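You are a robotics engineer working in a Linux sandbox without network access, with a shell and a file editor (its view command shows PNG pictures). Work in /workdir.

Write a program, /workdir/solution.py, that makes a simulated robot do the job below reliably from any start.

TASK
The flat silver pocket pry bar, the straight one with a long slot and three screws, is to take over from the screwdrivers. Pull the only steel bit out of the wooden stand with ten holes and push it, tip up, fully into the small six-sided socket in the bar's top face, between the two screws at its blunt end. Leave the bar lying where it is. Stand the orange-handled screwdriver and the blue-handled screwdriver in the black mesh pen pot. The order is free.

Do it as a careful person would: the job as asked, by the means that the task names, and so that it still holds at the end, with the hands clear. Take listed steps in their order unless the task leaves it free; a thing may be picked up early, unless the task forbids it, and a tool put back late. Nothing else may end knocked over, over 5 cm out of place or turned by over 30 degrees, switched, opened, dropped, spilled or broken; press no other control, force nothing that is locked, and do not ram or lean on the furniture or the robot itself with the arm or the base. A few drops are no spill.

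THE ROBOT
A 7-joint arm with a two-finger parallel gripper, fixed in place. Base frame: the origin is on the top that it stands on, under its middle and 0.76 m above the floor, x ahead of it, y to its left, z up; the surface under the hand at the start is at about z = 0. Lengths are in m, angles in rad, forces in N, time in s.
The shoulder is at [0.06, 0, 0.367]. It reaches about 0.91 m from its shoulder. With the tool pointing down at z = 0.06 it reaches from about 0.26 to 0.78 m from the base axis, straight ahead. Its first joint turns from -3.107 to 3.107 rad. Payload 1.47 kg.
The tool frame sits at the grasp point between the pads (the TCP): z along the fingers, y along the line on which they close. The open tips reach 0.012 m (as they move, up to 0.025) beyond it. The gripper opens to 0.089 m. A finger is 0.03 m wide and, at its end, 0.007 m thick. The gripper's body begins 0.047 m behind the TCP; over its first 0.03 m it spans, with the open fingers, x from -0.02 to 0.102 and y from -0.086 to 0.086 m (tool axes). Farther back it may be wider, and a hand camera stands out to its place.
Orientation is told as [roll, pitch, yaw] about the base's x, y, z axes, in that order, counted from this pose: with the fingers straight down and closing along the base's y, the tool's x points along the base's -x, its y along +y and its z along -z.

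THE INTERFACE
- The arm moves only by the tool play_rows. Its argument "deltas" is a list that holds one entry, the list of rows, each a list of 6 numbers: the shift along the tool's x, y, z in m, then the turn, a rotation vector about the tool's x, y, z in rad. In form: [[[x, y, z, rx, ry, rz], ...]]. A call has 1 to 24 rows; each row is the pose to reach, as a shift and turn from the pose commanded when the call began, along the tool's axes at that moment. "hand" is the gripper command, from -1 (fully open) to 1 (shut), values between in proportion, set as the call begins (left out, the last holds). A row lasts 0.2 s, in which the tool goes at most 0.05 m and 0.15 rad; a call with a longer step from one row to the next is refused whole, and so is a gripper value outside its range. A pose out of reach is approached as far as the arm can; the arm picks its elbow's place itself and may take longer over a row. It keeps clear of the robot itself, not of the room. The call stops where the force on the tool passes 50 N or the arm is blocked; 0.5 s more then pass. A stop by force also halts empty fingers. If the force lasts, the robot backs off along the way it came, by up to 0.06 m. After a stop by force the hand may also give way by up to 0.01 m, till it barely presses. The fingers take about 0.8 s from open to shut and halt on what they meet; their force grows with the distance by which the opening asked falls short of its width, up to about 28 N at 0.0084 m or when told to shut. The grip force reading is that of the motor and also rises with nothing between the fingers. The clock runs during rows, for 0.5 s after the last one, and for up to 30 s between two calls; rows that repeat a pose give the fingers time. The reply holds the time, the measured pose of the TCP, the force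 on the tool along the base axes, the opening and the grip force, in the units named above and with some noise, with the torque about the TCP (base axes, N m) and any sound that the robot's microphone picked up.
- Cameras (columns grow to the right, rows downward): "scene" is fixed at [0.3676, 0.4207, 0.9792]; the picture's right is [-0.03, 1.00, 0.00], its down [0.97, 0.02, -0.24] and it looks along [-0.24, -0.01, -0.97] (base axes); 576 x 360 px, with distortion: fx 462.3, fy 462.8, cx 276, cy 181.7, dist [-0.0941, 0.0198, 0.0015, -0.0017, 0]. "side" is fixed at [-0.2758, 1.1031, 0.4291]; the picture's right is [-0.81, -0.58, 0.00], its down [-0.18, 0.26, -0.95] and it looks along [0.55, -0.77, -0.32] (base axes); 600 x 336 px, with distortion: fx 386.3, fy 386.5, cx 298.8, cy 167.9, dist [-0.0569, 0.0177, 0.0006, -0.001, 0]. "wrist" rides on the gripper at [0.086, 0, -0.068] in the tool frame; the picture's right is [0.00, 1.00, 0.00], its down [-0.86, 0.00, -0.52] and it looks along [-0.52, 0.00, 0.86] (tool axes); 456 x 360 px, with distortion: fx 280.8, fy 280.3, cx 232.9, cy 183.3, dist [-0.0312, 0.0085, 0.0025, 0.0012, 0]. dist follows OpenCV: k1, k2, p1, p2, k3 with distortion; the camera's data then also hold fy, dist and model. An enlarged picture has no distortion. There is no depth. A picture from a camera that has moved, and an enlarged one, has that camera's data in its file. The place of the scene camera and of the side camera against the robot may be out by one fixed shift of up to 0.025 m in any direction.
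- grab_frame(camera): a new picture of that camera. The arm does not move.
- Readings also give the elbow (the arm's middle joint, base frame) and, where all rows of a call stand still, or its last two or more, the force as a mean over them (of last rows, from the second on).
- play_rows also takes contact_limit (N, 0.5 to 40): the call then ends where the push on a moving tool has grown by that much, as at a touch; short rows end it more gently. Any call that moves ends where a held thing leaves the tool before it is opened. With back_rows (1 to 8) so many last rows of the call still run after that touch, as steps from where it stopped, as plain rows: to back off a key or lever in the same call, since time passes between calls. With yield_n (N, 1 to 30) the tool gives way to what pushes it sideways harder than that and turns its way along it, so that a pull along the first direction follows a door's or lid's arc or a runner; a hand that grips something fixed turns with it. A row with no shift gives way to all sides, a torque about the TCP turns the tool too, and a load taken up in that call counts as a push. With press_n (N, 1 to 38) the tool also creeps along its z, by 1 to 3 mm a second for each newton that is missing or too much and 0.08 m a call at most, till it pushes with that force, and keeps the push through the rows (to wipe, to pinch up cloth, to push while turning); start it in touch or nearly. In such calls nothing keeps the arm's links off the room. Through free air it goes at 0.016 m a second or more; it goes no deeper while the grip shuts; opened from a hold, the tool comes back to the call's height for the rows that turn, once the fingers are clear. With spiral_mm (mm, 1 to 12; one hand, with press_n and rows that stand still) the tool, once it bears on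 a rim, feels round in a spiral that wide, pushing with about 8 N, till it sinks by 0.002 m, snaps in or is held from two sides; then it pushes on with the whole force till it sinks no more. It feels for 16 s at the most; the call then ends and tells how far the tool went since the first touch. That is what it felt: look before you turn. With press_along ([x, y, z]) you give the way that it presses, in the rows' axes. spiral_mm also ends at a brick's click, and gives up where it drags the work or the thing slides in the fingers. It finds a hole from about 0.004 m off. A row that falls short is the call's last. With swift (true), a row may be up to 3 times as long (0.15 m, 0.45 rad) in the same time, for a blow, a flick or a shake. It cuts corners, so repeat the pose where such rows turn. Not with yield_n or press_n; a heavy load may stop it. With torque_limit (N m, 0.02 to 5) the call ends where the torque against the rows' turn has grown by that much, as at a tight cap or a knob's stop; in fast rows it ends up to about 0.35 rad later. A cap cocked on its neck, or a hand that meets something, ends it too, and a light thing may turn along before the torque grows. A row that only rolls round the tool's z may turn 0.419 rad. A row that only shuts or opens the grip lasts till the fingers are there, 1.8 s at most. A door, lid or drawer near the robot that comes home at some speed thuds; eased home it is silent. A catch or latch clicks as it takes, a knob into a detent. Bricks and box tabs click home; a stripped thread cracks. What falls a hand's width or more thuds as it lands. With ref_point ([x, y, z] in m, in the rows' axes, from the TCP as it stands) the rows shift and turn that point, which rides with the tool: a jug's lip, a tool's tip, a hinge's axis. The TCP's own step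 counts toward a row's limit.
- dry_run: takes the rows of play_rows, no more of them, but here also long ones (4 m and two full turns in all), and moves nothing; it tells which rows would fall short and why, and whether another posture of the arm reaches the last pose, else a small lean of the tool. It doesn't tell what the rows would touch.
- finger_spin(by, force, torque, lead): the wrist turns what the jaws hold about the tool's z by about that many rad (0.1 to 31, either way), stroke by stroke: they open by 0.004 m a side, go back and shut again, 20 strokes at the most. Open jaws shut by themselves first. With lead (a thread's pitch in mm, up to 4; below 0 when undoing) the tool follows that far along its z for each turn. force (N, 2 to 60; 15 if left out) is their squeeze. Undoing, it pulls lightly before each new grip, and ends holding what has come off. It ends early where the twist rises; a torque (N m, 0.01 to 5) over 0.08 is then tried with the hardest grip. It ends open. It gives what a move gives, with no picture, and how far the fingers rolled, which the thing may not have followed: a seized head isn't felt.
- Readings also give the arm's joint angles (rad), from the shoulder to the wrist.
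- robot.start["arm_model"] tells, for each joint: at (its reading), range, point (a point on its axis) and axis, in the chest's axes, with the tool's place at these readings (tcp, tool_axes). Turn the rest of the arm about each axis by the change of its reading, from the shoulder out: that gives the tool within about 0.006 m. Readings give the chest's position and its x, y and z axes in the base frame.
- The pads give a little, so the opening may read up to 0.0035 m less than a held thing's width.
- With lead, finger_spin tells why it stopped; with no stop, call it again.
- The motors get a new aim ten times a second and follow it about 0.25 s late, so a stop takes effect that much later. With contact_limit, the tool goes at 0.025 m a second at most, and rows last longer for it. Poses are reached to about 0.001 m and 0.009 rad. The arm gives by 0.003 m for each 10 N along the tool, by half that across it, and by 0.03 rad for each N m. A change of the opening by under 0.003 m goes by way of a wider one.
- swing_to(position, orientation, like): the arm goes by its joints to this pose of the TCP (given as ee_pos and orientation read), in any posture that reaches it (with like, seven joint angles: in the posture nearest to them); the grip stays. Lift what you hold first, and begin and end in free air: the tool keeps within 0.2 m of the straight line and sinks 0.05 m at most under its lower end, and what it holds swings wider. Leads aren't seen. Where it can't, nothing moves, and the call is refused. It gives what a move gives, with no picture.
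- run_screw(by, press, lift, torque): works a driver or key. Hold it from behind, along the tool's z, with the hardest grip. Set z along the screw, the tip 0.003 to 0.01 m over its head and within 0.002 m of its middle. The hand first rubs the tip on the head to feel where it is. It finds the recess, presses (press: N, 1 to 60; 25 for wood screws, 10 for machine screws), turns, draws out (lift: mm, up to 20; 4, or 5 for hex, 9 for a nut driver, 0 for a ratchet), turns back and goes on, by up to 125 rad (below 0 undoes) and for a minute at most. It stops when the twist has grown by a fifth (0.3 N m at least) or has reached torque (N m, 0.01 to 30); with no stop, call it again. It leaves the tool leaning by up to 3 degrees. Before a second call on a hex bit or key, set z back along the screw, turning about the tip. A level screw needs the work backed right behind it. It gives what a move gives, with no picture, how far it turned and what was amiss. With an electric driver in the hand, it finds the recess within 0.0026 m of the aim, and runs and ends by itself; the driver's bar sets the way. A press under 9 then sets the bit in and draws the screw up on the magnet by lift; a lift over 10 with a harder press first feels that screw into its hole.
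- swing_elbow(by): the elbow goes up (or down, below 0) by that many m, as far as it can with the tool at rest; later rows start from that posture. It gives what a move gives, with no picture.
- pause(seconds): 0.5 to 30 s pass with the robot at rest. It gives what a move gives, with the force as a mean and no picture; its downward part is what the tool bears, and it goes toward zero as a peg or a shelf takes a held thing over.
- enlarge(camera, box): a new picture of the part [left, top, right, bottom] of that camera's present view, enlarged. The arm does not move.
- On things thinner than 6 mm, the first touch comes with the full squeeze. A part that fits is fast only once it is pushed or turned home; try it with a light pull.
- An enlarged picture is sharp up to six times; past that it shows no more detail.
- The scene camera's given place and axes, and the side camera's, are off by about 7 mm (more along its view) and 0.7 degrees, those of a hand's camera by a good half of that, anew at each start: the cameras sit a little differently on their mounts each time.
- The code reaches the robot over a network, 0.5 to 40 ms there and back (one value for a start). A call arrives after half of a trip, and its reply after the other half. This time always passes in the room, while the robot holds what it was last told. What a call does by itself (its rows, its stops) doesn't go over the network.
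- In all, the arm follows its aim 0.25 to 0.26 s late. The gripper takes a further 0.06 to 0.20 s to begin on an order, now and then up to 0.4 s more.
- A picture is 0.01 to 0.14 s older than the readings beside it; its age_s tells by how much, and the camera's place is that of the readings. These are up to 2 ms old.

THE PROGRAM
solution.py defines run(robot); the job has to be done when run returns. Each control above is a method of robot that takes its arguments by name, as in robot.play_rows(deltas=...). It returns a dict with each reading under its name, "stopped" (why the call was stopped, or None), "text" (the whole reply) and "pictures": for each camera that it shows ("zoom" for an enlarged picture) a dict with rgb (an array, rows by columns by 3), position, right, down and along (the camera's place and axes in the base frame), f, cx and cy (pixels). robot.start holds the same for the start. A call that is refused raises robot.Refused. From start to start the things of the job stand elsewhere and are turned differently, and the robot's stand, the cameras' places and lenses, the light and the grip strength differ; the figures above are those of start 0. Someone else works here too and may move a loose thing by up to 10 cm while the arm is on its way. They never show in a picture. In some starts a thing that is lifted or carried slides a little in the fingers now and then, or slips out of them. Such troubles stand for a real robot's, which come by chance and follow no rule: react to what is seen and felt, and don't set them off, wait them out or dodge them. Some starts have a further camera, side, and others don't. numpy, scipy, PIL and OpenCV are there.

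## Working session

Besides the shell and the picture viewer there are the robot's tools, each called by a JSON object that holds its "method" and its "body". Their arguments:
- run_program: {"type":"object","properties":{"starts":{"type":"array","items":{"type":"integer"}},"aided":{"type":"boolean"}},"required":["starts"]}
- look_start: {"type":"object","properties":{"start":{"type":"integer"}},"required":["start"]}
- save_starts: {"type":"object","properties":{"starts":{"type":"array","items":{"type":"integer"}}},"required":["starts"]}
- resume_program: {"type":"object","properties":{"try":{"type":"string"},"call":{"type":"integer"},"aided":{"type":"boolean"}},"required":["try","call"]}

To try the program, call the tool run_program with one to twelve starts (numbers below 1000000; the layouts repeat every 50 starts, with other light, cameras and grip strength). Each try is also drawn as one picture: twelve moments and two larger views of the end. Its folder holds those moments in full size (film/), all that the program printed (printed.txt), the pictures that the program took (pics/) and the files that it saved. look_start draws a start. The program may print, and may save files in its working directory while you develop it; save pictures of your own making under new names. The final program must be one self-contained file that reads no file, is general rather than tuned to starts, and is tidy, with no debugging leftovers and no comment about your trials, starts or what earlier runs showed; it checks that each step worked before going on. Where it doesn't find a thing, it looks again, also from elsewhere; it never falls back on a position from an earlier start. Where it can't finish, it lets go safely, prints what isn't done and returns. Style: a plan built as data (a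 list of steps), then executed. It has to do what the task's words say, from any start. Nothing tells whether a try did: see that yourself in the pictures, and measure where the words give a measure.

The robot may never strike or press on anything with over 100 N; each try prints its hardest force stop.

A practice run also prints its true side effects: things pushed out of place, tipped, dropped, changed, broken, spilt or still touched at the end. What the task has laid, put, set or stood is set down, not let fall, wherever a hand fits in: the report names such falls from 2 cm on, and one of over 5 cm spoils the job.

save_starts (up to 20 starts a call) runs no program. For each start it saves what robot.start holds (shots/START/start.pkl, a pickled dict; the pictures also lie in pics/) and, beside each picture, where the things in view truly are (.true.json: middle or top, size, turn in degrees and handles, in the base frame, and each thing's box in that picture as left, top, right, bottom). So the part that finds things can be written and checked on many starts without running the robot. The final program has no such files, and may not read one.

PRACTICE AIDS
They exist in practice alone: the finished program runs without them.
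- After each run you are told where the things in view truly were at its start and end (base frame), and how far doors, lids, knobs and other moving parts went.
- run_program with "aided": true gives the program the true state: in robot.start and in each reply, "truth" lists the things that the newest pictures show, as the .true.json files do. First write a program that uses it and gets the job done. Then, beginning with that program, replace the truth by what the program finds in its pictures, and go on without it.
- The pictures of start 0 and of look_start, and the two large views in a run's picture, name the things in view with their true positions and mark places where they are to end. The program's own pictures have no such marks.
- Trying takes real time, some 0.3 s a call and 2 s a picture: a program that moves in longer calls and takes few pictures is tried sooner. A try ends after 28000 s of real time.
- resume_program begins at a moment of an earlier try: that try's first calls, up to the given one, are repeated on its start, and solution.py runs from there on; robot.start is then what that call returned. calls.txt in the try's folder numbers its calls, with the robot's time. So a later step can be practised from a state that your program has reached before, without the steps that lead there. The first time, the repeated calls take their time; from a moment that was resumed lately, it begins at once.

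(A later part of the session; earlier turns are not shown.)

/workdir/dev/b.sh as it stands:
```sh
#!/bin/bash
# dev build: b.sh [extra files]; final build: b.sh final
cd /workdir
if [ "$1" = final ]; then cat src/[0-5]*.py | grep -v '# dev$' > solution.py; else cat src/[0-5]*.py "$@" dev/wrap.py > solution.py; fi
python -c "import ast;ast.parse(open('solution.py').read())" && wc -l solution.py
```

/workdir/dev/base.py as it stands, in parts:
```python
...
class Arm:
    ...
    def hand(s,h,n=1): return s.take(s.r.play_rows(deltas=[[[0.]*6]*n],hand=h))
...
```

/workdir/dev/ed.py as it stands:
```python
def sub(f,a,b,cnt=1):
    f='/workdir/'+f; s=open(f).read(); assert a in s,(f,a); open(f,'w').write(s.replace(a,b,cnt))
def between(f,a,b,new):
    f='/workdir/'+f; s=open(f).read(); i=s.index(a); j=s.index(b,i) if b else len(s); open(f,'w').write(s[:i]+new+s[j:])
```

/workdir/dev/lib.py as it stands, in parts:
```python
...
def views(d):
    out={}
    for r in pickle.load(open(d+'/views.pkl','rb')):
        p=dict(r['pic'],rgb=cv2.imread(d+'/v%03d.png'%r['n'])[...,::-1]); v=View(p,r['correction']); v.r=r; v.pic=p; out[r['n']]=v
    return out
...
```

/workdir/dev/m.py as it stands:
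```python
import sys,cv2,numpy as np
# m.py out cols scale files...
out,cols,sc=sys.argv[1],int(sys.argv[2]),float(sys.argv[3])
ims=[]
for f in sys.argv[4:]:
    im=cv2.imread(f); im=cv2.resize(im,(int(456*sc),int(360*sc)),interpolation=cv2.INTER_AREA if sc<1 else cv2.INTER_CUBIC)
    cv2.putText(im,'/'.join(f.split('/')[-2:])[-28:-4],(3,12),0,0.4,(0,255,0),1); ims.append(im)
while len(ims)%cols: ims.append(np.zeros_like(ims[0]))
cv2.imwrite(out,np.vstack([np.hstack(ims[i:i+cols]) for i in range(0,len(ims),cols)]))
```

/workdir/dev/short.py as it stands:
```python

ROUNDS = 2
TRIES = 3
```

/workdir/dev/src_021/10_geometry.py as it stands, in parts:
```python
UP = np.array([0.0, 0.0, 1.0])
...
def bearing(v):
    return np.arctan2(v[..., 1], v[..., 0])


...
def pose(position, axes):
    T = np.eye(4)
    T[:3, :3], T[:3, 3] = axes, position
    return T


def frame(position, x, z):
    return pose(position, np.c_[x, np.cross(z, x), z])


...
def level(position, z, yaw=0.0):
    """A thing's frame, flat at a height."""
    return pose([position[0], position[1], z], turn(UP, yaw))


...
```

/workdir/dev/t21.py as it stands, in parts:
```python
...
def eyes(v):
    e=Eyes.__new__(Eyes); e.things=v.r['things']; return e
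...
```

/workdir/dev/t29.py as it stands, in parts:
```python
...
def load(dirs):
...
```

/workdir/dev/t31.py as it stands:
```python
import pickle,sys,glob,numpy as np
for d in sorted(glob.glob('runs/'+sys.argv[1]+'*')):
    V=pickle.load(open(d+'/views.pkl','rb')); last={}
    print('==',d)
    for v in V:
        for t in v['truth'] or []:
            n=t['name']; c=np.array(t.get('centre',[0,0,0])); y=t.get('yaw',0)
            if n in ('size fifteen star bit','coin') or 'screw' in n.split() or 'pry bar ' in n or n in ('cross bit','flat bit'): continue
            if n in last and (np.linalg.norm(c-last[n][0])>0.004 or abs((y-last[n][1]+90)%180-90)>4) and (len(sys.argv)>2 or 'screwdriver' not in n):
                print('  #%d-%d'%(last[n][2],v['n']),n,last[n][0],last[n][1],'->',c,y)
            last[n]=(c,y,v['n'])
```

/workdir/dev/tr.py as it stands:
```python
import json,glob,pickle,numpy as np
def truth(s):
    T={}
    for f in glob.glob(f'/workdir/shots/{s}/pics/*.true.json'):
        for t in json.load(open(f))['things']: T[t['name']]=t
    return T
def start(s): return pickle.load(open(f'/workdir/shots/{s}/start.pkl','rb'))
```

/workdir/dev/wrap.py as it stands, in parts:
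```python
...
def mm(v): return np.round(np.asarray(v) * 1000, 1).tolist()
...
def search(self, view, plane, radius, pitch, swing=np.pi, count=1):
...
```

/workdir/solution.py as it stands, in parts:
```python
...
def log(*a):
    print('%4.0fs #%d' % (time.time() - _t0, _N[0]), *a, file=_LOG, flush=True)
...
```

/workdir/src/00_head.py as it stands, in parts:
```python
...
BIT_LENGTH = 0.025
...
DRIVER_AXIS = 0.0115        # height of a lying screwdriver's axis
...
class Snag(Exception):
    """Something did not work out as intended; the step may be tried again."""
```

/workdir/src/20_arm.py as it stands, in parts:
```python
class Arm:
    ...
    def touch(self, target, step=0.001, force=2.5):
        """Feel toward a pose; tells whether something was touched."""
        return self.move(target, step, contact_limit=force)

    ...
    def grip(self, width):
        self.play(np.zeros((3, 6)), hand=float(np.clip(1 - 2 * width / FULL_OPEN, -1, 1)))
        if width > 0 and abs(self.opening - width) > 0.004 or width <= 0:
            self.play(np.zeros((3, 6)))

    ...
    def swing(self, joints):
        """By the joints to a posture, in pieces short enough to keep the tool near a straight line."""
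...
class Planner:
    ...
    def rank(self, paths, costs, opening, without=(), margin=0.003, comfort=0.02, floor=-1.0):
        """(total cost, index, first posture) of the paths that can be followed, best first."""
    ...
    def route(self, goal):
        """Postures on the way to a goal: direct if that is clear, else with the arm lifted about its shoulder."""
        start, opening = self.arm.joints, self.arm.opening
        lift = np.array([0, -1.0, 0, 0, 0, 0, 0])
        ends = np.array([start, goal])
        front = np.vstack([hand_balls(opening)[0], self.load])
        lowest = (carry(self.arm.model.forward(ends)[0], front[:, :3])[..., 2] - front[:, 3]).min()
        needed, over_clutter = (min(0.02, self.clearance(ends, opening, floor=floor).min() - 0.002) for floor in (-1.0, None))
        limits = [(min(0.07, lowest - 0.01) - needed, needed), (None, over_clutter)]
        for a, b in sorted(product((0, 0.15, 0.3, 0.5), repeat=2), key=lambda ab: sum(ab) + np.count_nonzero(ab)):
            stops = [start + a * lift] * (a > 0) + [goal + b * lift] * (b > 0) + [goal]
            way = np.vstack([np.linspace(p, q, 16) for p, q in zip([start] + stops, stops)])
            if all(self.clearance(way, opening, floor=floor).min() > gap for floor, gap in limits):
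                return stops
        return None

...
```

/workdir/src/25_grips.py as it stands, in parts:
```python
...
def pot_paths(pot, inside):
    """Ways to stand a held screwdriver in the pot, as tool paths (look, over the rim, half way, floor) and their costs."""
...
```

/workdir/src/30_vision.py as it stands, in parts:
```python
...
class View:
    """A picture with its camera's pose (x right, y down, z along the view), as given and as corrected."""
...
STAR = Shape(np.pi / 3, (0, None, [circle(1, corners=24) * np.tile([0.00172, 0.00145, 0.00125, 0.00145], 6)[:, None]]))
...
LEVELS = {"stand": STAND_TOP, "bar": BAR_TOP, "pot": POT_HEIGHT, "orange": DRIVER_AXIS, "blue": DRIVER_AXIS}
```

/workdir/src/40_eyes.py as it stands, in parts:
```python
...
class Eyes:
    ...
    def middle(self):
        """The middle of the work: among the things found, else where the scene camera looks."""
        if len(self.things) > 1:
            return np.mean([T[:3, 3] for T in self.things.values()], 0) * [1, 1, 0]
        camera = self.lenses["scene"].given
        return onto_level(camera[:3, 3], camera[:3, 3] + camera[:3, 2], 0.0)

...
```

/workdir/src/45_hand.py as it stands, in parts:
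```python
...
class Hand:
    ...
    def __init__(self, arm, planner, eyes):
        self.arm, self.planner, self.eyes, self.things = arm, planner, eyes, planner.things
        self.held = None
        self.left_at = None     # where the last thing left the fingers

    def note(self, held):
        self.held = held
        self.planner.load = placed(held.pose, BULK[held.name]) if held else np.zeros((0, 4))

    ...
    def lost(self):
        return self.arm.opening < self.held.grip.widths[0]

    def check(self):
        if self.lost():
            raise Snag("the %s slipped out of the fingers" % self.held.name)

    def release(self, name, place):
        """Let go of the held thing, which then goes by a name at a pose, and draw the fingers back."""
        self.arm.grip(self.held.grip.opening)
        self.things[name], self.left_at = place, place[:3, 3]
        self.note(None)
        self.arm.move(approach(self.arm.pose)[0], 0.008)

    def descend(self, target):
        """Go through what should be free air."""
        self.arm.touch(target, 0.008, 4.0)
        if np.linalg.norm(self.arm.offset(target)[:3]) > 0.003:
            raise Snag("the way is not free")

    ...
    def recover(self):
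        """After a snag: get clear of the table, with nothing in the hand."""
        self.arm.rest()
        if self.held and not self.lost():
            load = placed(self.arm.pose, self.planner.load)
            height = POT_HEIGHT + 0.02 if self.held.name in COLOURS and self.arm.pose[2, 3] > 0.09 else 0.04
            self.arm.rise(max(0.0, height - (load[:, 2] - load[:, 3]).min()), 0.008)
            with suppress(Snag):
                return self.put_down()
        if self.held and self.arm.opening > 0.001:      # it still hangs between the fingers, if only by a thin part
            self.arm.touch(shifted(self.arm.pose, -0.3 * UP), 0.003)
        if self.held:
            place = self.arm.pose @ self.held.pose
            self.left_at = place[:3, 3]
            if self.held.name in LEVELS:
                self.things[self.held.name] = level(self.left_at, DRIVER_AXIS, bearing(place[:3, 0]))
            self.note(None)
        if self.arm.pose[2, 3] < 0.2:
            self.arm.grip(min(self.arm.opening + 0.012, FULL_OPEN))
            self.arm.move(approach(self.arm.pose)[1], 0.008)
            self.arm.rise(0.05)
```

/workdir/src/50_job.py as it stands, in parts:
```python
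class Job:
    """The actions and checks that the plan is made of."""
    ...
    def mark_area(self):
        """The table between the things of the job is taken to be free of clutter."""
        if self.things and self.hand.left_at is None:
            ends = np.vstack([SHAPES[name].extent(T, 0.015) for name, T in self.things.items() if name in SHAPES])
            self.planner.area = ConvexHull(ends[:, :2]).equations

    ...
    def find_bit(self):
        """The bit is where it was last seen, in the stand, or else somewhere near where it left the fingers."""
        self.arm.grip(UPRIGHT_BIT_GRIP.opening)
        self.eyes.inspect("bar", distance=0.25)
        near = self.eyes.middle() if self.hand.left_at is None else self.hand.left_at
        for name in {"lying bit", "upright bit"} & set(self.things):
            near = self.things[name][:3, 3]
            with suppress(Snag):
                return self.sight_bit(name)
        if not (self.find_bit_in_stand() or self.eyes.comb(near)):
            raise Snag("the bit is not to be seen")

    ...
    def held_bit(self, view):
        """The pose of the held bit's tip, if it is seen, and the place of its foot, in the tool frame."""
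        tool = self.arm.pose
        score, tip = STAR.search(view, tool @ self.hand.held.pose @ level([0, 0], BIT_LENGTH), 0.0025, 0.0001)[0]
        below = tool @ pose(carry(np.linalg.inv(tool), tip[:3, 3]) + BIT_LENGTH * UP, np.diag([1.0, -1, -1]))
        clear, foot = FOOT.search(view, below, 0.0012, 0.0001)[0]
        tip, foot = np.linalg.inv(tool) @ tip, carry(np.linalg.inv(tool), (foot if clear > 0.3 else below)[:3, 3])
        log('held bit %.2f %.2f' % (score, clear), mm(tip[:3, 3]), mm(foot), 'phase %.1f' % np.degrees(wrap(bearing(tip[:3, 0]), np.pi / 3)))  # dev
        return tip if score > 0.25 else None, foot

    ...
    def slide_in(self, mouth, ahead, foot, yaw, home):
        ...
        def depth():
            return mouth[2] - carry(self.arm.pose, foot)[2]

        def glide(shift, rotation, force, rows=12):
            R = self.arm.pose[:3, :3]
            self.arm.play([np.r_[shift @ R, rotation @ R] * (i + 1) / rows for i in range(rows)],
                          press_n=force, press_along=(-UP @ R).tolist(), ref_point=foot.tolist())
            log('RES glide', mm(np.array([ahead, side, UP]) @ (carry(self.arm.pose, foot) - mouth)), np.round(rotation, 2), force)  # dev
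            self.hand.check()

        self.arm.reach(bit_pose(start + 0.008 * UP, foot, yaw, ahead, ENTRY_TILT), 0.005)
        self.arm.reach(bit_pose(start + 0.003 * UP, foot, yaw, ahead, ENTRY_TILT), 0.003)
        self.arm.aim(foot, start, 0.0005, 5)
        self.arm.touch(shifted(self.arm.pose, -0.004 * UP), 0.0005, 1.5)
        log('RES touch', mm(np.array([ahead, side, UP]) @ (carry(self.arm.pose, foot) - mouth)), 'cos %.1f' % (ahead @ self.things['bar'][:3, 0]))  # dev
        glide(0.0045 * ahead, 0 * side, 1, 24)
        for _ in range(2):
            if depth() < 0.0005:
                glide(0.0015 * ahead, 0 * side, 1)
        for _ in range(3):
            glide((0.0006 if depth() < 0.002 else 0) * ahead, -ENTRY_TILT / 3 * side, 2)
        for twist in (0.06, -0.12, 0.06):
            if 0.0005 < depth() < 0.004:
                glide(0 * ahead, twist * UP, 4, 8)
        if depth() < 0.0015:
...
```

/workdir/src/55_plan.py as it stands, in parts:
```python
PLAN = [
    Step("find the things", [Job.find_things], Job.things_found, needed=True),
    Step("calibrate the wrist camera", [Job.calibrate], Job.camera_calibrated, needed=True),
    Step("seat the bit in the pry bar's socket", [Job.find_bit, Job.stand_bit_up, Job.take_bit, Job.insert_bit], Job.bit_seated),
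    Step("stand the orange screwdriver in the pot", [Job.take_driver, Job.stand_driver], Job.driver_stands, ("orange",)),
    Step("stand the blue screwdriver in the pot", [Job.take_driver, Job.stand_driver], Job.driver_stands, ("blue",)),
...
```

View /tmp/a.png

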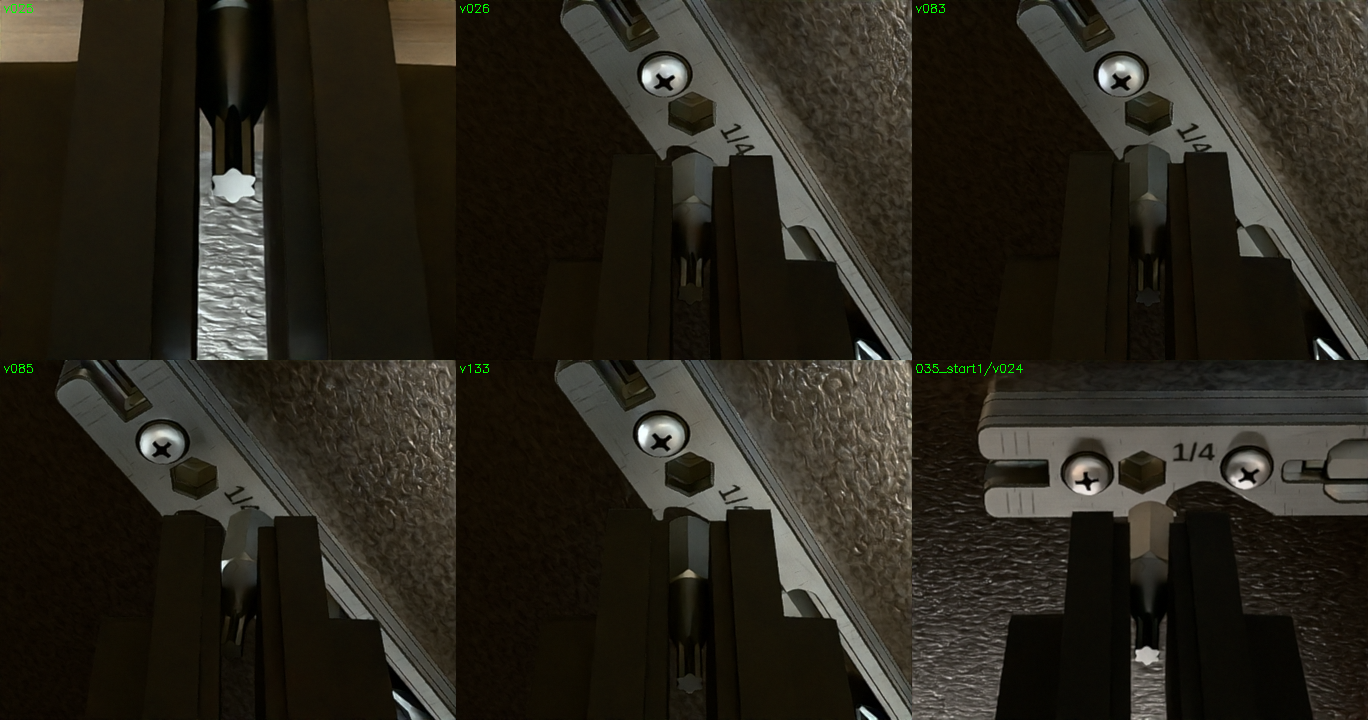

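```bash
cd /workdir; grep -E '^ *[0-9]+s #(39|4[0-9]|5[01]) ' runs/035_start4/log.txt | grep -vE ' S (LYING|STAR|BIT_ON|stand|pot|blue|orange|bar|BAR)' | cut -c1-170;  grep "RES loose" runs/035_start4/log.txt | awk '{print $2,$5,$6,$8,$9,$10,$13,$14,$15}' | sed -n '14,200p' | awk '$2>0.42'; cd runs/035_start4; python ../../dev/m.py /tmp/a.png 3 1 v043.png v045.png v046.png v049.png v050.png v051.png
```

```text
 191s #39 RES loose 0.21 lying bit [60.2, 532.4, 3.2] -22 true [0.145, 0.483, 0.003] -123.0 [0.0, 0.006]
 194s #39    swing_to {} t=100.8 [156.7, 471.2, 90.4] w=18.1 F [-0.2, 0.2, -0.2] 
 195s #39    pause {} t=101.8 [156.7, 471.4, 90.5] w=18.1 F [0.32, 0.11, -0.05] 
 201s #40 RES loose 0.64 lying bit [144.4, 482.6, 3.2] -123 true [0.145, 0.483, 0.003] -123.0 [0.0, 0.006]
 203s #40    swing_to {} t=106.8 [143.9, 482.3, 90.4] w=18.1 F [0.6, -0.4, 0.6] 
 204s #40    swing_to {} t=109.2 [131.1, 493.3, 90.7] w=18.1 F [0.4, 0.7, -0.2] 
 205s #40    pause {} t=110.2 [131.0, 493.1, 90.5] w=18.1 F [0.06, 0.09, -0.44] 
 211s #41 RES loose 0.73 lying bit [144.4, 482.8, 3.2] -123 true [0.145, 0.483, 0.003] -123.0 [0.0, 0.006]
 212s #41    play_rows {'hand': 0.6853932584269662} t=114.0 [131.0, 493.1, 90.4] w=14.0 F [-0.05, 0.1, 0.11] 
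 213s #41    swing_to {} t=116.8 [154.2, 498.4, 85.1] w=14.0 F [0.2, -0.2, 0.2] 
 214s #41    play_rows {'contact_limit': 4.0} t=119.6 [154.7, 497.3, 27.0] w=14.0 F [0.8, 0.3, -0.7] 
 214s #41    play_rows {'hand': 0.7303370786516854} t=121.2 [154.7, 497.3, 27.1] w=11.9 F [0.2, -0.12, 0.18] 
 215s #41    play_rows {'contact_limit': 2.5} t=122.9 [154.3, 497.6, 25.2] w=11.9 F [0.1, -0.4, 0.9] stopped in row 6: the force on the tool changed by as much as was ask
 216s #41    play_rows {} t=123.6 [154.3, 497.6, 25.2] w=11.9 F [0.0, -0.9, 0.2] 
 216s #41    play_rows {'hand': 1.0} t=125.2 [154.4, 497.6, 25.1] w=7.1 F [0.2, 0.01, 0.05] 
 217s #41    play_rows {} t=126.2 [154.4, 497.6, 25.1] w=7.1 F [0.1, 0.15, 0.25] 
 218s #41    play_rows {} t=128.6 [154.3, 496.7, 70.5] w=7.1 F [-0.3, -0.4, 0.2] 
 225s #41    swing_to {} t=133.6 [248.9, 393.1, 70.4] w=7.1 F [0.2, 0.7, 0.1] 
 226s #41    play_rows {'contact_limit': 4.0} t=135.1 [249.1, 391.7, 45.1] w=7.1 F [0.4, 0.4, 0.2] 
 228s #41    play_rows {'contact_limit': 2.5} t=139.9 [248.4, 392.5, 25.3] w=7.1 F [0.5, 0.0, 1.2] stopped in row 22: the force on the tool changed by as much as was aske
 228s #41 RES set down lying bit [-0.4, 0.2, 0.2] [0.5, 0.0, 1.2] [-0.03, -0.01, -0.01]
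 229s #41    play_rows {'hand': 0.6853932584269662} t=141.4 [248.7, 391.5, 25.2] w=14.1 F [-0.11, -0.02, 0.15] 
 230s #41    play_rows {} t=143.5 [248.6, 392.0, 84.7] w=14.1 F [1.1, 1.2, 0.1] 
 231s #41    swing_to {} t=146.0 [276.8, 394.5, 90.6] w=14.1 F [0.1, 0.0, 0.4] 
 232s #41    pause {} t=147.0 [276.7, 394.6, 90.5] w=14.1 F [0.08, -0.06, -0.06] 
 236s #42 RES loose 0.45 lying bit [263.2, 383.3, 3.2] -30 true [0.264, 0.383, 0.003] -30.0 [0.0, 0.006]
 238s #42    swing_to {} t=153.4 [256.3, 369.2, 90.2] w=14.1 F [-0.5, 0.2, 0.4] 
 239s #42    pause {} t=154.4 [256.3, 369.5, 90.5] w=14.1 F [-0.02, -0.1, -0.1] 
 245s #43 RES loose 0.74 lying bit [263.5, 383.1, 3.2] -30 true [0.264, 0.383, 0.003] -30.0 [0.0, 0.006]
 246s #43    play_rows {'hand': 0.5955056179775281} t=157.7 [256.3, 369.5, 90.5] w=17.8 F [-0.15, 0.11, 0.06] 
 247s #43    swing_to {} t=160.2 [272.5, 377.8, 85.5] w=17.8 F [0.5, 0.5, 0.5] 
 247s #43    pause {} t=161.2 [272.5, 377.7, 85.6] w=17.8 F [-0.07, 0.12, -0.36] 
 250s #44    play_rows {'contact_limit': 4.0} t=164.3 [272.7, 378.5, 26.5] w=17.8 F [0.0, 0.3, 0.3] 
 251s #44    play_rows {'hand': 0.7303370786516854} t=165.6 [272.6, 378.4, 27.0] w=11.7 F [-0.29, -0.07, 0.0] 
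 251s #44    play_rows {'contact_limit': 2.5} t=167.4 [272.1, 377.1, 25.1] w=11.7 F [0.2, -0.4, 0.7] stopped in row 6: the force on the tool changed by as much as was ask
 252s #44    play_rows {} t=168.1 [271.6, 378.1, 25.2] w=11.7 F [-0.5, -0.5, -0.1] 
 252s #44    play_rows {'hand': 1.0} t=169.6 [271.6, 378.0, 25.2] w=7.0 F [0.09, 0.14, 0.3] 
 253s #44    play_rows {} t=170.7 [271.6, 378.1, 25.2] w=7.0 F [0.0, 0.15, 0.25] 
 254s #44    play_rows {} t=173.0 [272.7, 377.3, 69.8] w=7.0 F [-0.2, 0.9, 0.1] 
 259s #44    swing_to {} t=177.5 [252.7, 381.8, 120.2] w=6.2 F [0.9, 0.4, -0.5] 
 261s #44    swing_to {} t=180.9 [220.0, 441.1, 261.7] w=6.2 F [-0.4, -0.8, -0.8] 
 262s #44    swing_to {} t=182.1 [140.9, 385.1, 90.4] w=6.2 F [0.2, 0.7, 0.2] 
 263s #44    play_rows {'contact_limit': 4.0} t=183.7 [140.8, 384.6, 65.4] w=6.2 F [0.8, -0.9, -0.3] 
 265s #44    play_rows {'contact_limit': 2.5} t=189.0 [140.2, 385.1, 41.0] w=6.2 F [0.0, 0.2, -1.2] 
 266s #44    play_rows {'contact_limit': 2.5} t=190.7 [140.3, 384.7, 38.4] w=6.2 F [0.0, 0.0, 0.5] stopped in row 6: the force on the tool changed by as much as was asked
 266s #44 RES set down lying bit [-0.6, 0.0, -6.9] [0.0, 0.0, 0.5] [-0.01, 0.01, 0.02]
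 267s #44    play_rows {'hand': 0.5955056179775281} t=192.0 [140.4, 384.7, 38.7] w=17.8 F [0.24, -0.23, 0.9] 
 268s #44    play_rows {} t=194.1 [199.6, 374.8, 50.2] w=17.8 F [0.0, 0.2, 0.0] 
 268s #44    play_rows {} t=195.2 [196.8, 374.1, 110.4] w=17.8 F [0.1, 0.2, -0.4] 
 270s #44    swing_to {} t=196.9 [191.8, 378.2, 122.2] w=17.8 F [0.3, 0.0, 0.4] 
 270s #44    swing_to {} t=198.2 [141.5, 457.2, 250.7] w=17.8 F [-0.1, -0.2, 0.2] 
 271s #44    swing_to {} t=199.3 [132.1, 402.8, 118.5] w=17.8 F [0.6, 0.2, 0.1] 
 271s #44    pause {} t=200.3 [132.2, 403.0, 119.0] w=17.8 F [-0.44, 0.17, -0.13] 
 281s #45 RES loose 0.66 lying bit [136.8, 390.2, 22.2] -1 true [0.137, 0.39, 0.022] -1.0 [0.019, 0.025]
 284s #45    swing_to {} t=207.5 [121.3, 371.5, 118.6] w=17.8 F [-0.4, -0.8, 0.3] 
 285s #45    pause {} t=208.5 [121.3, 371.6, 118.6] w=17.8 F [0.02, 0.2, -0.03] 
 292s #46 RES loose 0.66 lying bit [136.6, 390.7, 22.2] -1 true [0.137, 0.39, 0.022] -1.0 [0.019, 0.025]
 292s #46 SNAG the bit is not where it was
 293s #46    pause {} t=212.5 [121.3, 371.6, 118.6] w=17.8 F [-0.09, -0.09, -0.12] 
 294s #46    play_rows {'hand': 0.3303370786516854} t=213.8 [121.3, 371.6, 118.5] w=30.1 F [-0.23, 0.12, 0.19] 
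 294s #46    play_rows {} t=215.1 [120.6, 372.0, 149.7] w=30.1 F [-0.2, 0.3, 0.2] 
 295s #46    play_rows {} t=216.2 [119.7, 370.9, 197.9] w=30.1 F [0.6, 0.7, 0.3] 
 295s #46    play_rows {'hand': 0.5955056179775281} t=217.5 [119.7, 371.3, 198.1] w=18.1 F [-0.02, 0.07, 0.03] 
 296s #46    swing_to {} t=219.7 [214.9, 525.8, 166.1] w=18.1 F [-0.1, -0.3, 0.6] 
 297s #46    pause {} t=220.7 [215.1, 525.5, 166.3] w=18.1 F [-0.07, 0.18, 0.01] 
 306s #48    swing_to {} t=226.2 [133.3, 406.5, 109.7] w=18.1 F [-1.0, -0.5, 0.5] 
 306s #48    pause {} t=227.2 [133.4, 406.4, 109.6] w=18.1 F [0.2, 0.17, 0.07] 
 314s #49 RES loose 0.64 lying bit [136.5, 390.4, 22.2] -1 true [0.137, 0.39, 0.022] -1.0 [0.019, 0.025]
 316s #49    swing_to {} t=234.1 [133.4, 373.5, 109.8] w=18.1 F [-0.2, 0.3, 0.5] 
 316s #49    pause {} t=235.1 [133.5, 373.6, 109.7] w=18.1 F [0.18, 0.17, -0.28] 
 325s #50 RES loose 0.58 lying bit [137.1, 390.4, 22.2] -1 true [0.137, 0.39, 0.022] -1.0 [0.019, 0.025]
 326s #50    play_rows {'hand': 0.5955056179775281} t=239.0 [133.5, 373.6, 109.7] w=18.1 F [-0.1, -0.03, -0.11] 
 327s #50    swing_to {} t=241.4 [147.0, 390.1, 103.9] w=18.1 F [0.9, -0.3, 0.2] 
 327s #50    pause {} t=242.4 [147.0, 390.1, 103.9] w=18.1 F [-0.05, -0.04, 0.0] 
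 330s #51    play_rows {'contact_limit': 4.0} t=245.4 [147.3, 389.3, 47.3] w=18.1 F [-0.2, 0.3, -0.6] 
 330s #51    play_rows {'hand': 0.7303370786516854} t=246.7 [147.4, 389.4, 47.3] w=12.0 F [0.07, -0.08, -0.04] 
 331s #51    play_rows {'contact_limit': 2.5} t=248.7 [147.6, 389.3, 44.3] w=12.0 F [0.2, -0.4, 0.0] stopped in row 7: the force on the tool changed by as much as was ask
 332s #51    play_rows {} t=249.4 [147.6, 389.7, 44.3] w=12.0 F [0.5, -0.1, 0.3] 
 332s #51    play_rows {'hand': 1.0} t=250.9 [147.6, 389.7, 44.2] w=7.1 F [-0.15, 0.08, -0.06] 
 333s #51    play_rows {} t=252.0 [147.5, 389.7, 44.2] w=7.1 F [-0.07, 0.07, -0.09] 
 334s #51    play_rows {} t=254.3 [147.1, 389.9, 90.3] w=7.1 F [-0.6, -0.1, 0.3] 
 339s #51    swing_to {} t=258.8 [173.0, 369.0, 93.3] w=7.1 F [0.0, 0.0, 0.0] 
 341s #51    swing_to {} t=262.0 [196.7, 424.7, 188.6] w=7.1 F [0.5, 0.6, -0.1] 
 342s #51    swing_to {} t=263.1 [140.6, 385.8, 91.7] w=5.5 F [0.4, 0.7, -0.1] 
 342s #51    play_rows {'contact_limit': 4.0} t=264.4 [139.6, 384.6, 78.2] w=0.0 F [0.5, -0.1, 0.1] stopped in row 4: the held thing left the tool; the commanded pose is 
 342s #51 SNAG the way is not free
 343s #51    pause {} t=265.4 [139.9, 384.9, 78.3] w=0.0 F [-0.18, -0.14, -0.15] 
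 343s #51    play_rows {'hand': 0.7303370786516854} t=266.9 [139.9, 384.9, 78.3] w=11.8 F [-0.11, 0.1, 0.17] 
 344s #51    play_rows {} t=268.2 [168.7, 378.7, 84.7] w=11.8 F [0.6, -0.3, 0.4] 
 344s #51    play_rows {} t=269.3 [169.3, 378.9, 135.1] w=11.8 F [0.3, -0.1, 0.7] 
 346s #51    swing_to {} t=271.3 [406.0, 462.3, 303.9] w=11.8 F [-0.9, 0.0, 0.5] 
 346s #51    pause {} t=272.3 [405.7, 462.5, 304.2] w=11.8 F [-0.1, 0.14, 0.16] 
#163 0.43 lying [544.7, 570.9, 3.2] [0.144, 0.384, 0.022]
#184 0.46 lying [143.5, 384.2, 22.2] [0.144, 0.384, 0.022]
#186 0.47 lying [143.6, 384.6, 22.2] [0.144, 0.384, 0.022]
#191 0.44 lying [143.9, 384.5, 22.2] [0.144, 0.384, 0.022]
#192 0.60 lying [144.1, 384.1, 22.2] [0.144, 0.384, 0.022]
#193 0.51 lying [143.8, 384.3, 22.2] [0.144, 0.384, 0.022]
#195 0.46 upright [124.2, 412.1, 31.5] [0.124, 0.412, 0.032]
#196 0.48 upright [123.9, 412.1, 31.5] [0.124, 0.412, 0.032]
```

View /tmp/a.png

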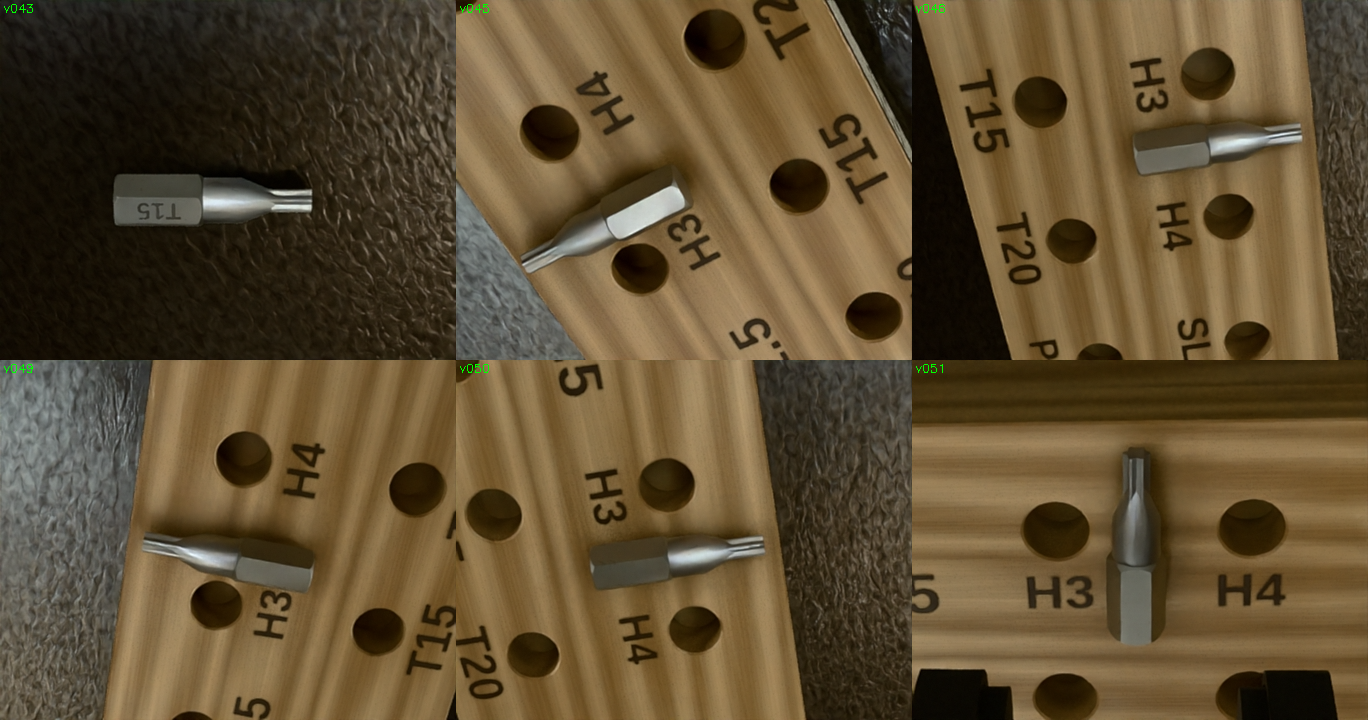

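```bash
cd /workdir; grep -B9 -A1 "SNAG the way is not free" runs/035_start8/log.txt | cut -c1-200; echo; grep -B9 "SNAG the fingers did not" runs/035_start3/log.txt | cut -c1-200; python dev/t31.py 035_start3 all;  python dev/t31.py 035_start8 all
```

```text
 309s #52 S blue wrist 52 r=0.018 p=0.001 | 0.77 [255.4, 424.3, 11.5] -101.8 err [-0.6, 1.3]
 310s #52    play_rows {'hand': 0.05617977528089879} t=257.3 [290.1, 436.2, 188.4] w=42.0 F [-0.32, 0.02, 0.04] 
 311s #52    swing_to {} t=260.9 [265.1, 472.9, 86.3] w=42.0 F [-0.7, 0.2, 0.4] 
 312s #52    play_rows {'contact_limit': 4.0} t=263.8 [267.2, 474.0, 27.1] w=42.0 F [0.2, -0.3, 0.3] 
 313s #52    play_rows {'hand': 1.0} t=265.4 [267.1, 474.0, 27.0] w=26.0 F [0.23, 0.1, 0.35] 
 314s #52    play_rows {} t=266.5 [267.1, 474.0, 27.0] w=26.0 F [0.04, -0.1, 0.09] 
 315s #52    play_rows {} t=268.8 [265.7, 474.2, 71.9] w=26.0 F [0.3, -0.6, -1.1] 
 319s #52    swing_to {} t=271.7 [232.9, 472.4, 71.8] w=21.9 F [-0.4, 0.5, 0.0] 
 320s #52    play_rows {'contact_limit': 4.0} t=272.8 [232.7, 471.5, 65.6] w=0.0 F [0.3, -0.4, 0.3] stopped in row 3: the held thing left the tool; the commanded pose is now the measured one
 320s #52 SNAG the way is not free
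 320s #52    pause {} t=273.8 [232.8, 471.8, 65.8] w=0.0 F [0.1, 0.12, -0.18] 

 244s #38 S bar wrist 38 r=0.04 p=0.0015 | 0.54 [206.0, 502.1, 9.5] 87.9 err [1.0, 1.1]
 244s #38 S orange wrist 38 r=0.04 p=0.0015 | 0.15 [112.9, 613.4, 11.5] -80.4 err [-112.1, -59.6]
 246s #38 S orange wrist 38 r=0.14 p=0.002 | 0.65 [222.4, 673.8, 11.5] -72.5 err [-2.6, 0.8] | 0.32 [176.9, 673.6, 11.5] -108.1 err [-48.1, 0.6]
 248s #39 S orange wrist 39 r=0.018 p=0.001 | 0.61 [222.4, 673.6, 11.5] -72.4 err [-2.6, 0.6]
 249s #39    play_rows {'hand': 0.05617977528089879} t=199.4 [108.0, 662.1, 188.5] w=41.8 F [0.1, -0.01, 0.1] 
 250s #39    swing_to {} t=200.9 [212.7, 703.3, 86.9] w=41.8 F [-0.4, 1.2, 1.0] 
 251s #39    play_rows {'contact_limit': 4.0} t=204.0 [210.7, 716.4, 30.0] w=41.8 F [0.7, -0.8, 0.1] 
 252s #39    play_rows {'hand': 1.0} t=205.5 [210.8, 716.3, 29.8] w=0.0 F [-0.19, 0.04, -0.05] 
 252s #39    play_rows {} t=206.6 [210.8, 716.3, 29.8] w=0.0 F [0.03, 0.2, -0.06] 
 252s #39 SNAG the fingers did not get the orange
== runs/035_start3
  #31-32 cross screwdriver [0.141 0.645 0.011] -76.0 -> [0.142 0.649 0.011] -74.0
  #35-36 cross screwdriver [0.142 0.649 0.011] -74.0 -> [0.225 0.673 0.011] -70.0
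  #39-40 cross screwdriver [0.225 0.673 0.011] -70.0 -> [0.26  0.602 0.011] -70.0
  #44-45 flat screwdriver [0.363 0.432 0.011] 117.0 -> [0.288 0.336 0.205] 121.0
  #46-47 flat screwdriver [0.288 0.336 0.205] 121.0 -> [0.34  0.244 0.079] 120.0
  #63-64 cross screwdriver [0.26  0.602 0.011] -70.0 -> [0.329 0.458 0.011] -60.0
  #66-67 cross screwdriver [0.329 0.458 0.011] -60.0 -> [0.425 0.215 0.207] -31.0
  #68-69 cross screwdriver [0.425 0.215 0.206] -31.0 -> [0.33  0.264 0.078] -30.0
== runs/035_start8
  #32-33 cross screwdriver [0.199 0.66  0.011] 146.0 -> [0.193 0.649 0.011] 150.0
  #37-38 cross screwdriver [0.193 0.649 0.011] 150.0 -> [0.292 0.339 0.204] 60.0
  #39-40 cross screwdriver [0.292 0.339 0.204] 60.0 -> [0.243 0.246 0.077] 71.0
  #47-48 flat screwdriver [0.294 0.452 0.011] -128.0 -> [0.256 0.423 0.011] -102.0
  #52-53 flat screwdriver [0.256 0.423 0.011] -102.0 -> [0.274 0.439 0.011] -54.0
  #57-58 flat screwdriver [0.274 0.439 0.011] -54.0 -> [0.334 0.216 0.202] -31.0
  #59-60 flat screwdriver [0.334 0.216 0.202] -31.0 -> [0.238 0.268 0.079] -33.0
```

```bash
cd /workdir; cat dev/lib.py | head -40; cat > dev/t35.py <<'E'
import sys,glob,pickle,numpy as np,cv2
exec(''.join(l for f in sorted(glob.glob('src/[0-3]*.py')) for l in open(f) if not l.rstrip().endswith('# dev')))
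for d in sorted(glob.glob('runs/03[2-5]*')):
    out=[]
    for v in pickle.load(open(d+'/views.pkl','rb')):
        if v['caller'] in ('take_bit','sight_socket'):
            view=View(dict(v['pic'],rgb=cv2.imread(d+'/v%03d.png'%v['n'])[...,::-1]),v['correction'])
            g=v['tool']@frame([0,0,0.0094],[-1,0,0],-UP)
            r=[]
            for rad in (0.0025,0.007):
                s,T=STAR.search(view,g,rad,0.0001)[0]; p=(np.linalg.inv(v['tool'])@T)[:2,3]*1000
                r.append((s,p))
            if abs(r[0][0]-r[1][0])>0.03 or r[0][0]<0.42: out.append('#%d %.2f %s / %.2f %s'%(v['n'],r[0][0],r[0][1].round(1),r[1][0],r[1][1].round(1)))
    if out: print(d[5:],*out,sep='\n   ')
E
python dev/t35.py
```

```text
import glob,sys,os,time,pickle
sys.path.insert(0,'/workdir/dev')
from tr import *
for _f in sorted(glob.glob('/workdir/src/[0-9]*.py')): exec(compile(open(_f).read(),_f,'exec'))
NAMES={'stand':'bit stand','bar':'pocket pry bar','pot':'pen pot','orange':'cross screwdriver','blue':'flat screwdriver'}
def undist(p):
    K=np.array([[p['f'],0,p['cx']],[0,p['fy'],p['cy']],[0,0,1]]); K2=K.copy(); K2[1,1]=p['f']
    q=dict(p); q['rgb']=cv2.undistort(p['rgb'],K,p['dist'],None,K2); return q
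def true_poses(T):
    out={}
    for n,k in NAMES.items():
        if k in T: out[n]=pose([*T[k]['centre'][:2],LEVELS[n]],turn(UP,np.radians(T[k]['yaw'])))
    if 'pry bar side socket' in T:
        s=T['pry bar side socket']; S=np.array(s['top']); a=np.radians(s['yaw']+92)
        out['bar']=pose([*(S-0.053*heading(a+np.radians(88)))[:2],BAR_TOP],turn(UP,a+np.radians(88)))
        if 'stand' not in out: out['stand']=pose([*(S+turn(UP,a)@np.array([-0.123,-0.203,0]))[:2],STAND_TOP],turn(UP,a+np.pi/2))
    return out
def views(d):
    out={}
    for r in pickle.load(open(d+'/views.pkl','rb')):
        p=dict(r['pic'],rgb=cv2.imread(d+'/v%03d.png'%r['n'])[...,::-1]); v=View(p,r['correction']); v.r=r; v.pic=p; out[r['n']]=v
    return out
def mm(v,k=1): return np.round(np.asarray(v)*1000,k).tolist()
032_start17
   #28 0.40 [-0.9  0.3] / 0.40 [-0.9  0.3]
032_start18
   #46 0.40 [1.  0.2] / 0.40 [1.  0.2]
   #47 0.39 [0.8 0.2] / 0.39 [0.8 0.2]
033_start20
   #47 0.14 [2.2 0.9] / 0.47 [-2.  -5.1]
033_start22
   #22 0.42 [-0.6  0.3] / 0.41 [-0.6  0.3]
033_start34
   #37 0.35 [-2.3 -1.1] / 0.35 [-2.3 -1.1]
034_start20
   #45 0.40 [-0.8  0.5] / 0.40 [-0.8  0.5]
034_start27
   #23 0.41 [-0.9  0.8] / 0.41 [-0.9  0.8]
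034_start28
   #23 0.31 [-0.2  0.8] / 0.31 [-0.2  0.8]
034_start29
   #24 0.41 [-0.1 -0.2] / 0.41 [-0.1 -0.2]
035_start1
   #24 0.26 [1.9 0.1] / 0.62 [ 4.6 -0.7]
035_start29
   #26 0.24 [0.4 0.4] / 0.44 [ 6.9 -0.1]
   #83 0.27 [0.2 0.5] / 0.33 [ 6.1 -0.2]
   #84 0.25 [0.6 0.1] / 0.25 [0.6 0.1]
   #85 0.22 [1.9 1.6] / 0.20 [1.8 0.9]
```

```bash
cd /workdir; python - <<'E'
import sys; sys.path.insert(0,'dev')
from ed import *
J='src/50_job.py'; H='src/45_hand.py'
sub(J,'''        score, tip = STAR.search(view, tool @ self.hand.held.pose @ level([0, 0], BIT_LENGTH), 0.0025, 0.0001)[0]
''','''        expected = tool @ self.hand.held.pose @ level([0, 0], BIT_LENGTH)
        score, tip = STAR.search(view, expected, 0.007, 0.0001)[0]
        seen = score > 0.28 and np.linalg.norm((tip - expected)[:3, 3]) < 0.003
''')
sub(J,'''        return tip if score > 0.25 else None, foot''','''        return tip if seen else None, foot''')
sub(J,'''        glide(0.0045 * ahead, 0 * side, 1, 24)
''','''        if depth() < -0.003:
            raise Snag("the bit has shifted in the fingers")
        glide(0.0045 * ahead, 0 * side, 1, 24)
''')
sub(J,"        if self.things and self.hand.left_at is None:\n","        if self.things:\n")
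sub(J,"self.eyes.middle() if self.hand.left_at is None else self.hand.left_at",'self.hand.left_at.get("bit", self.eyes.middle())')
sub(H,"        self.left_at = None     # where the last thing left the fingers\n","        self.left_at = {}       # where each thing last left the fingers\n")
sub(H,'''    def release(self, name, place):
        """Let go of the held thing, which then goes by a name at a pose, and draw the fingers back."""
        self.arm.grip(self.held.grip.opening)
        self.things[name], self.left_at = place, place[:3, 3]
        self.note(None)
''','''    def part(self):
        """Note that the held thing leaves the fingers; gives its pose."""
        place = self.arm.pose @ self.held.pose
        self.left_at[self.held.name.split()[-1]] = place[:3, 3]
        self.note(None)
        return place

    def release(self, name, place):
        """Let go of the held thing, which then goes by a name at a pose, and draw the fingers back."""
        self.arm.grip(self.held.grip.opening)
        self.part()
        self.things[name] = place
''')
sub(H,'''            place = self.arm.pose @ self.held.pose
            self.left_at = place[:3, 3]
            if self.held.name in LEVELS:
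                self.things[self.held.name] = level(self.left_at, DRIVER_AXIS, bearing(place[:3, 0]))
            self.note(None)
''','''            name, place = self.held.name, self.part()
            if name in LEVELS:
                self.things[name] = level(place[:3, 3], LEVELS[name], bearing(place[:3, 0]))
''')
sub(H,'''        self.arm.touch(target, 0.008, 4.0)
''','''        self.arm.touch(target, 0.008, 4.0)
        self.check()
''')
sub(H,'''        if self.lost():
            raise''','''        if self.held and self.lost():
            raise''')
E
grep -n "left_at" src/*
```

```text
src/45_hand.py:16:        self.left_at = {}       # where each thing last left the fingers
src/45_hand.py:41:        self.left_at[self.held.name.split()[-1]] = place[:3, 3]
src/50_job.py:46:        near = self.hand.left_at.get("bit", self.eyes.middle())
```

```bash
cd /workdir; sed -i 's/def part(self)/def forget(self)/; s/self\.part()/self.forget()/' src/45_hand.py; cat dev/drop2.py; cat > dev/t36.py <<'E'
import glob,re
for d in sorted(glob.glob('runs/0[23]*')):
    try: L=open(d+'/log.txt').read().split('\n')
    except: continue
    if 'drop' in open(d+'/solution.py').read().split('development only')[0][-1500:]: continue
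    w0=None
    for l in L:
        m=re.search(r"(\w+) (\{.*\}) t=(\S+) \[(\S+), (\S+), (\S+)\] w=(\S+)",l)
        if not m: continue
        w=float(m[7])
        if "'hand': 1.0" in m[2] and w>3: w0=(w,float(m[4]),float(m[5]))
        elif "'hand'" in m[2]: w0=None
        elif w0 and w<0.6*w0[0]:
            print(d[5:],'driver' if w0[0]>15 else 'bit',m[1],'z',m[6],'dist %.0f'%((float(m[4])-w0[1])**2+(float(m[5])-w0[2])**2)**.5); w0=None
E
python dev/t36.py | sort -k2,2 -k5,5n | awk '{printf "%s %s z%d d%s | ",$2,substr($3,1,5),$5,$7}'
```

```text
# dev: let the bit fall on purpose, once, over the stand
_go_to_socket = Job.go_to_socket
def go_to_socket(self):
    if not getattr(self, 'dropped', 0):
        self.dropped = 1
        rng = np.random.default_rng(int(abs(self.things['bar'][0, 3]) * 100))
        b = carry(self.things['stand'], [rng.uniform(-0.04, 0.04), 0.0, 0.012])
        self.arm.move(shifted(self.arm.pose, b - carry(self.arm.pose, self.hand.held.pose[:3, 3])))
        self.arm.move(self.arm.pose @ pose(np.zeros(3), turn([0, 1, 0], 0.35)))
        log('RES drop at', mm(self.arm.pose[:3, 3]))
        self.arm.grip(0.025)
        self.arm.grip(0)
        self.hand.check()
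    return _go_to_socket(self)
Job.go_to_socket = go_to_socket
PLAN[:] = PLAN[:3]
bit play_ z55 d1 | bit play_ z67 d1 | bit play_ z78 d9 | bit play_ z78 d1 | bit swing z78 d89 | bit swing z79 d243 | bit swing z79 d245 | bit play_ z79 d0 | bit swing z80 d135 | bit swing z80 d132 | bit swing z80 d245 | bit swing z80 d256 | bit swing z81 d134 | bit swing z86 d245 | driver play_ z56 d1 | driver play_ z60 d2 | driver play_ z65 d1 | driver play_ z65 d34 | driver play_ z65 d1 | driver play_ z66 d0 | driver play_ z68 d2 | driver play_ z68 d1 | driver play_ z70 d1 | driver swing z71 d95 | driver play_ z71 d1 | driver swing z71 d0 | driver play_ z73 d1 | driver play_ z73 d1 | driver play_ z74 d2 | driver play_ z74 d0 | driver play_ z74 d1 | driver play_ z74 d1 | driver play_ z75 d0 | driver play_ z76 d1 | driver play_ z76 d1 | driver pause z76 d1 | driver swing z119 d35 | driver swing z121 d53 | driver swing z149 d127 | driver swing z153 d104 | driver swing z170 d175 | driver swing z180 d52 | driver swing z180 d183 | driver swing z195 d164 | 
```

```bash
cd /workdir; cat > dev/drop3.py <<'E'


# dev: let the drivers fall on purpose, on the way to the pot
_stand_driver = Job.stand_driver
_count = {}
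def stand_driver(self, name):
    _count[name] = _count.get(name, 0) + 1
    if _count[name] <= 2:
        rng = np.random.default_rng(int(abs(self.things['pot'][0, 3]) * 100000) + _count[name])
        paths, costs = pot_paths(self.things["pot"], self.hand.held.pose)
        _, index, q = self.planner.rank(paths, costs, self.hand.held.grip.opening, margin=0.001, comfort=0.006)[0]
        stops = self.planner.route(q)
        for stop in stops[:-1]: self.arm.swing(stop)
        self.arm.swing(self.arm.joints + (stops[-1] - self.arm.joints) * rng.uniform(0.2, 0.9))
        log('RES drop at', mm(self.arm.pose[:3, 3]))
        self.arm.grip(0.035)
        self.arm.grip(0)
        self.hand.check()
    return _stand_driver(self, name)
Job.stand_driver = stand_driver
PLAN[:] = PLAN[:2] + [s._replace(actions=[Job.take_driver, Job.stand_driver]) for s in PLAN[3:]]
E
python - <<'E'
import sys; sys.path.insert(0,'dev')
from ed import *
sub('src/20_arm.py','product((0, 0.15, 0.3, 0.5), repeat=2)','product((0, 0.08, 0.16, 0.3, 0.5), repeat=2)')
E
dev/b.sh dev/short.py dev/drop3.py
```

```text
1567 solution.py
```

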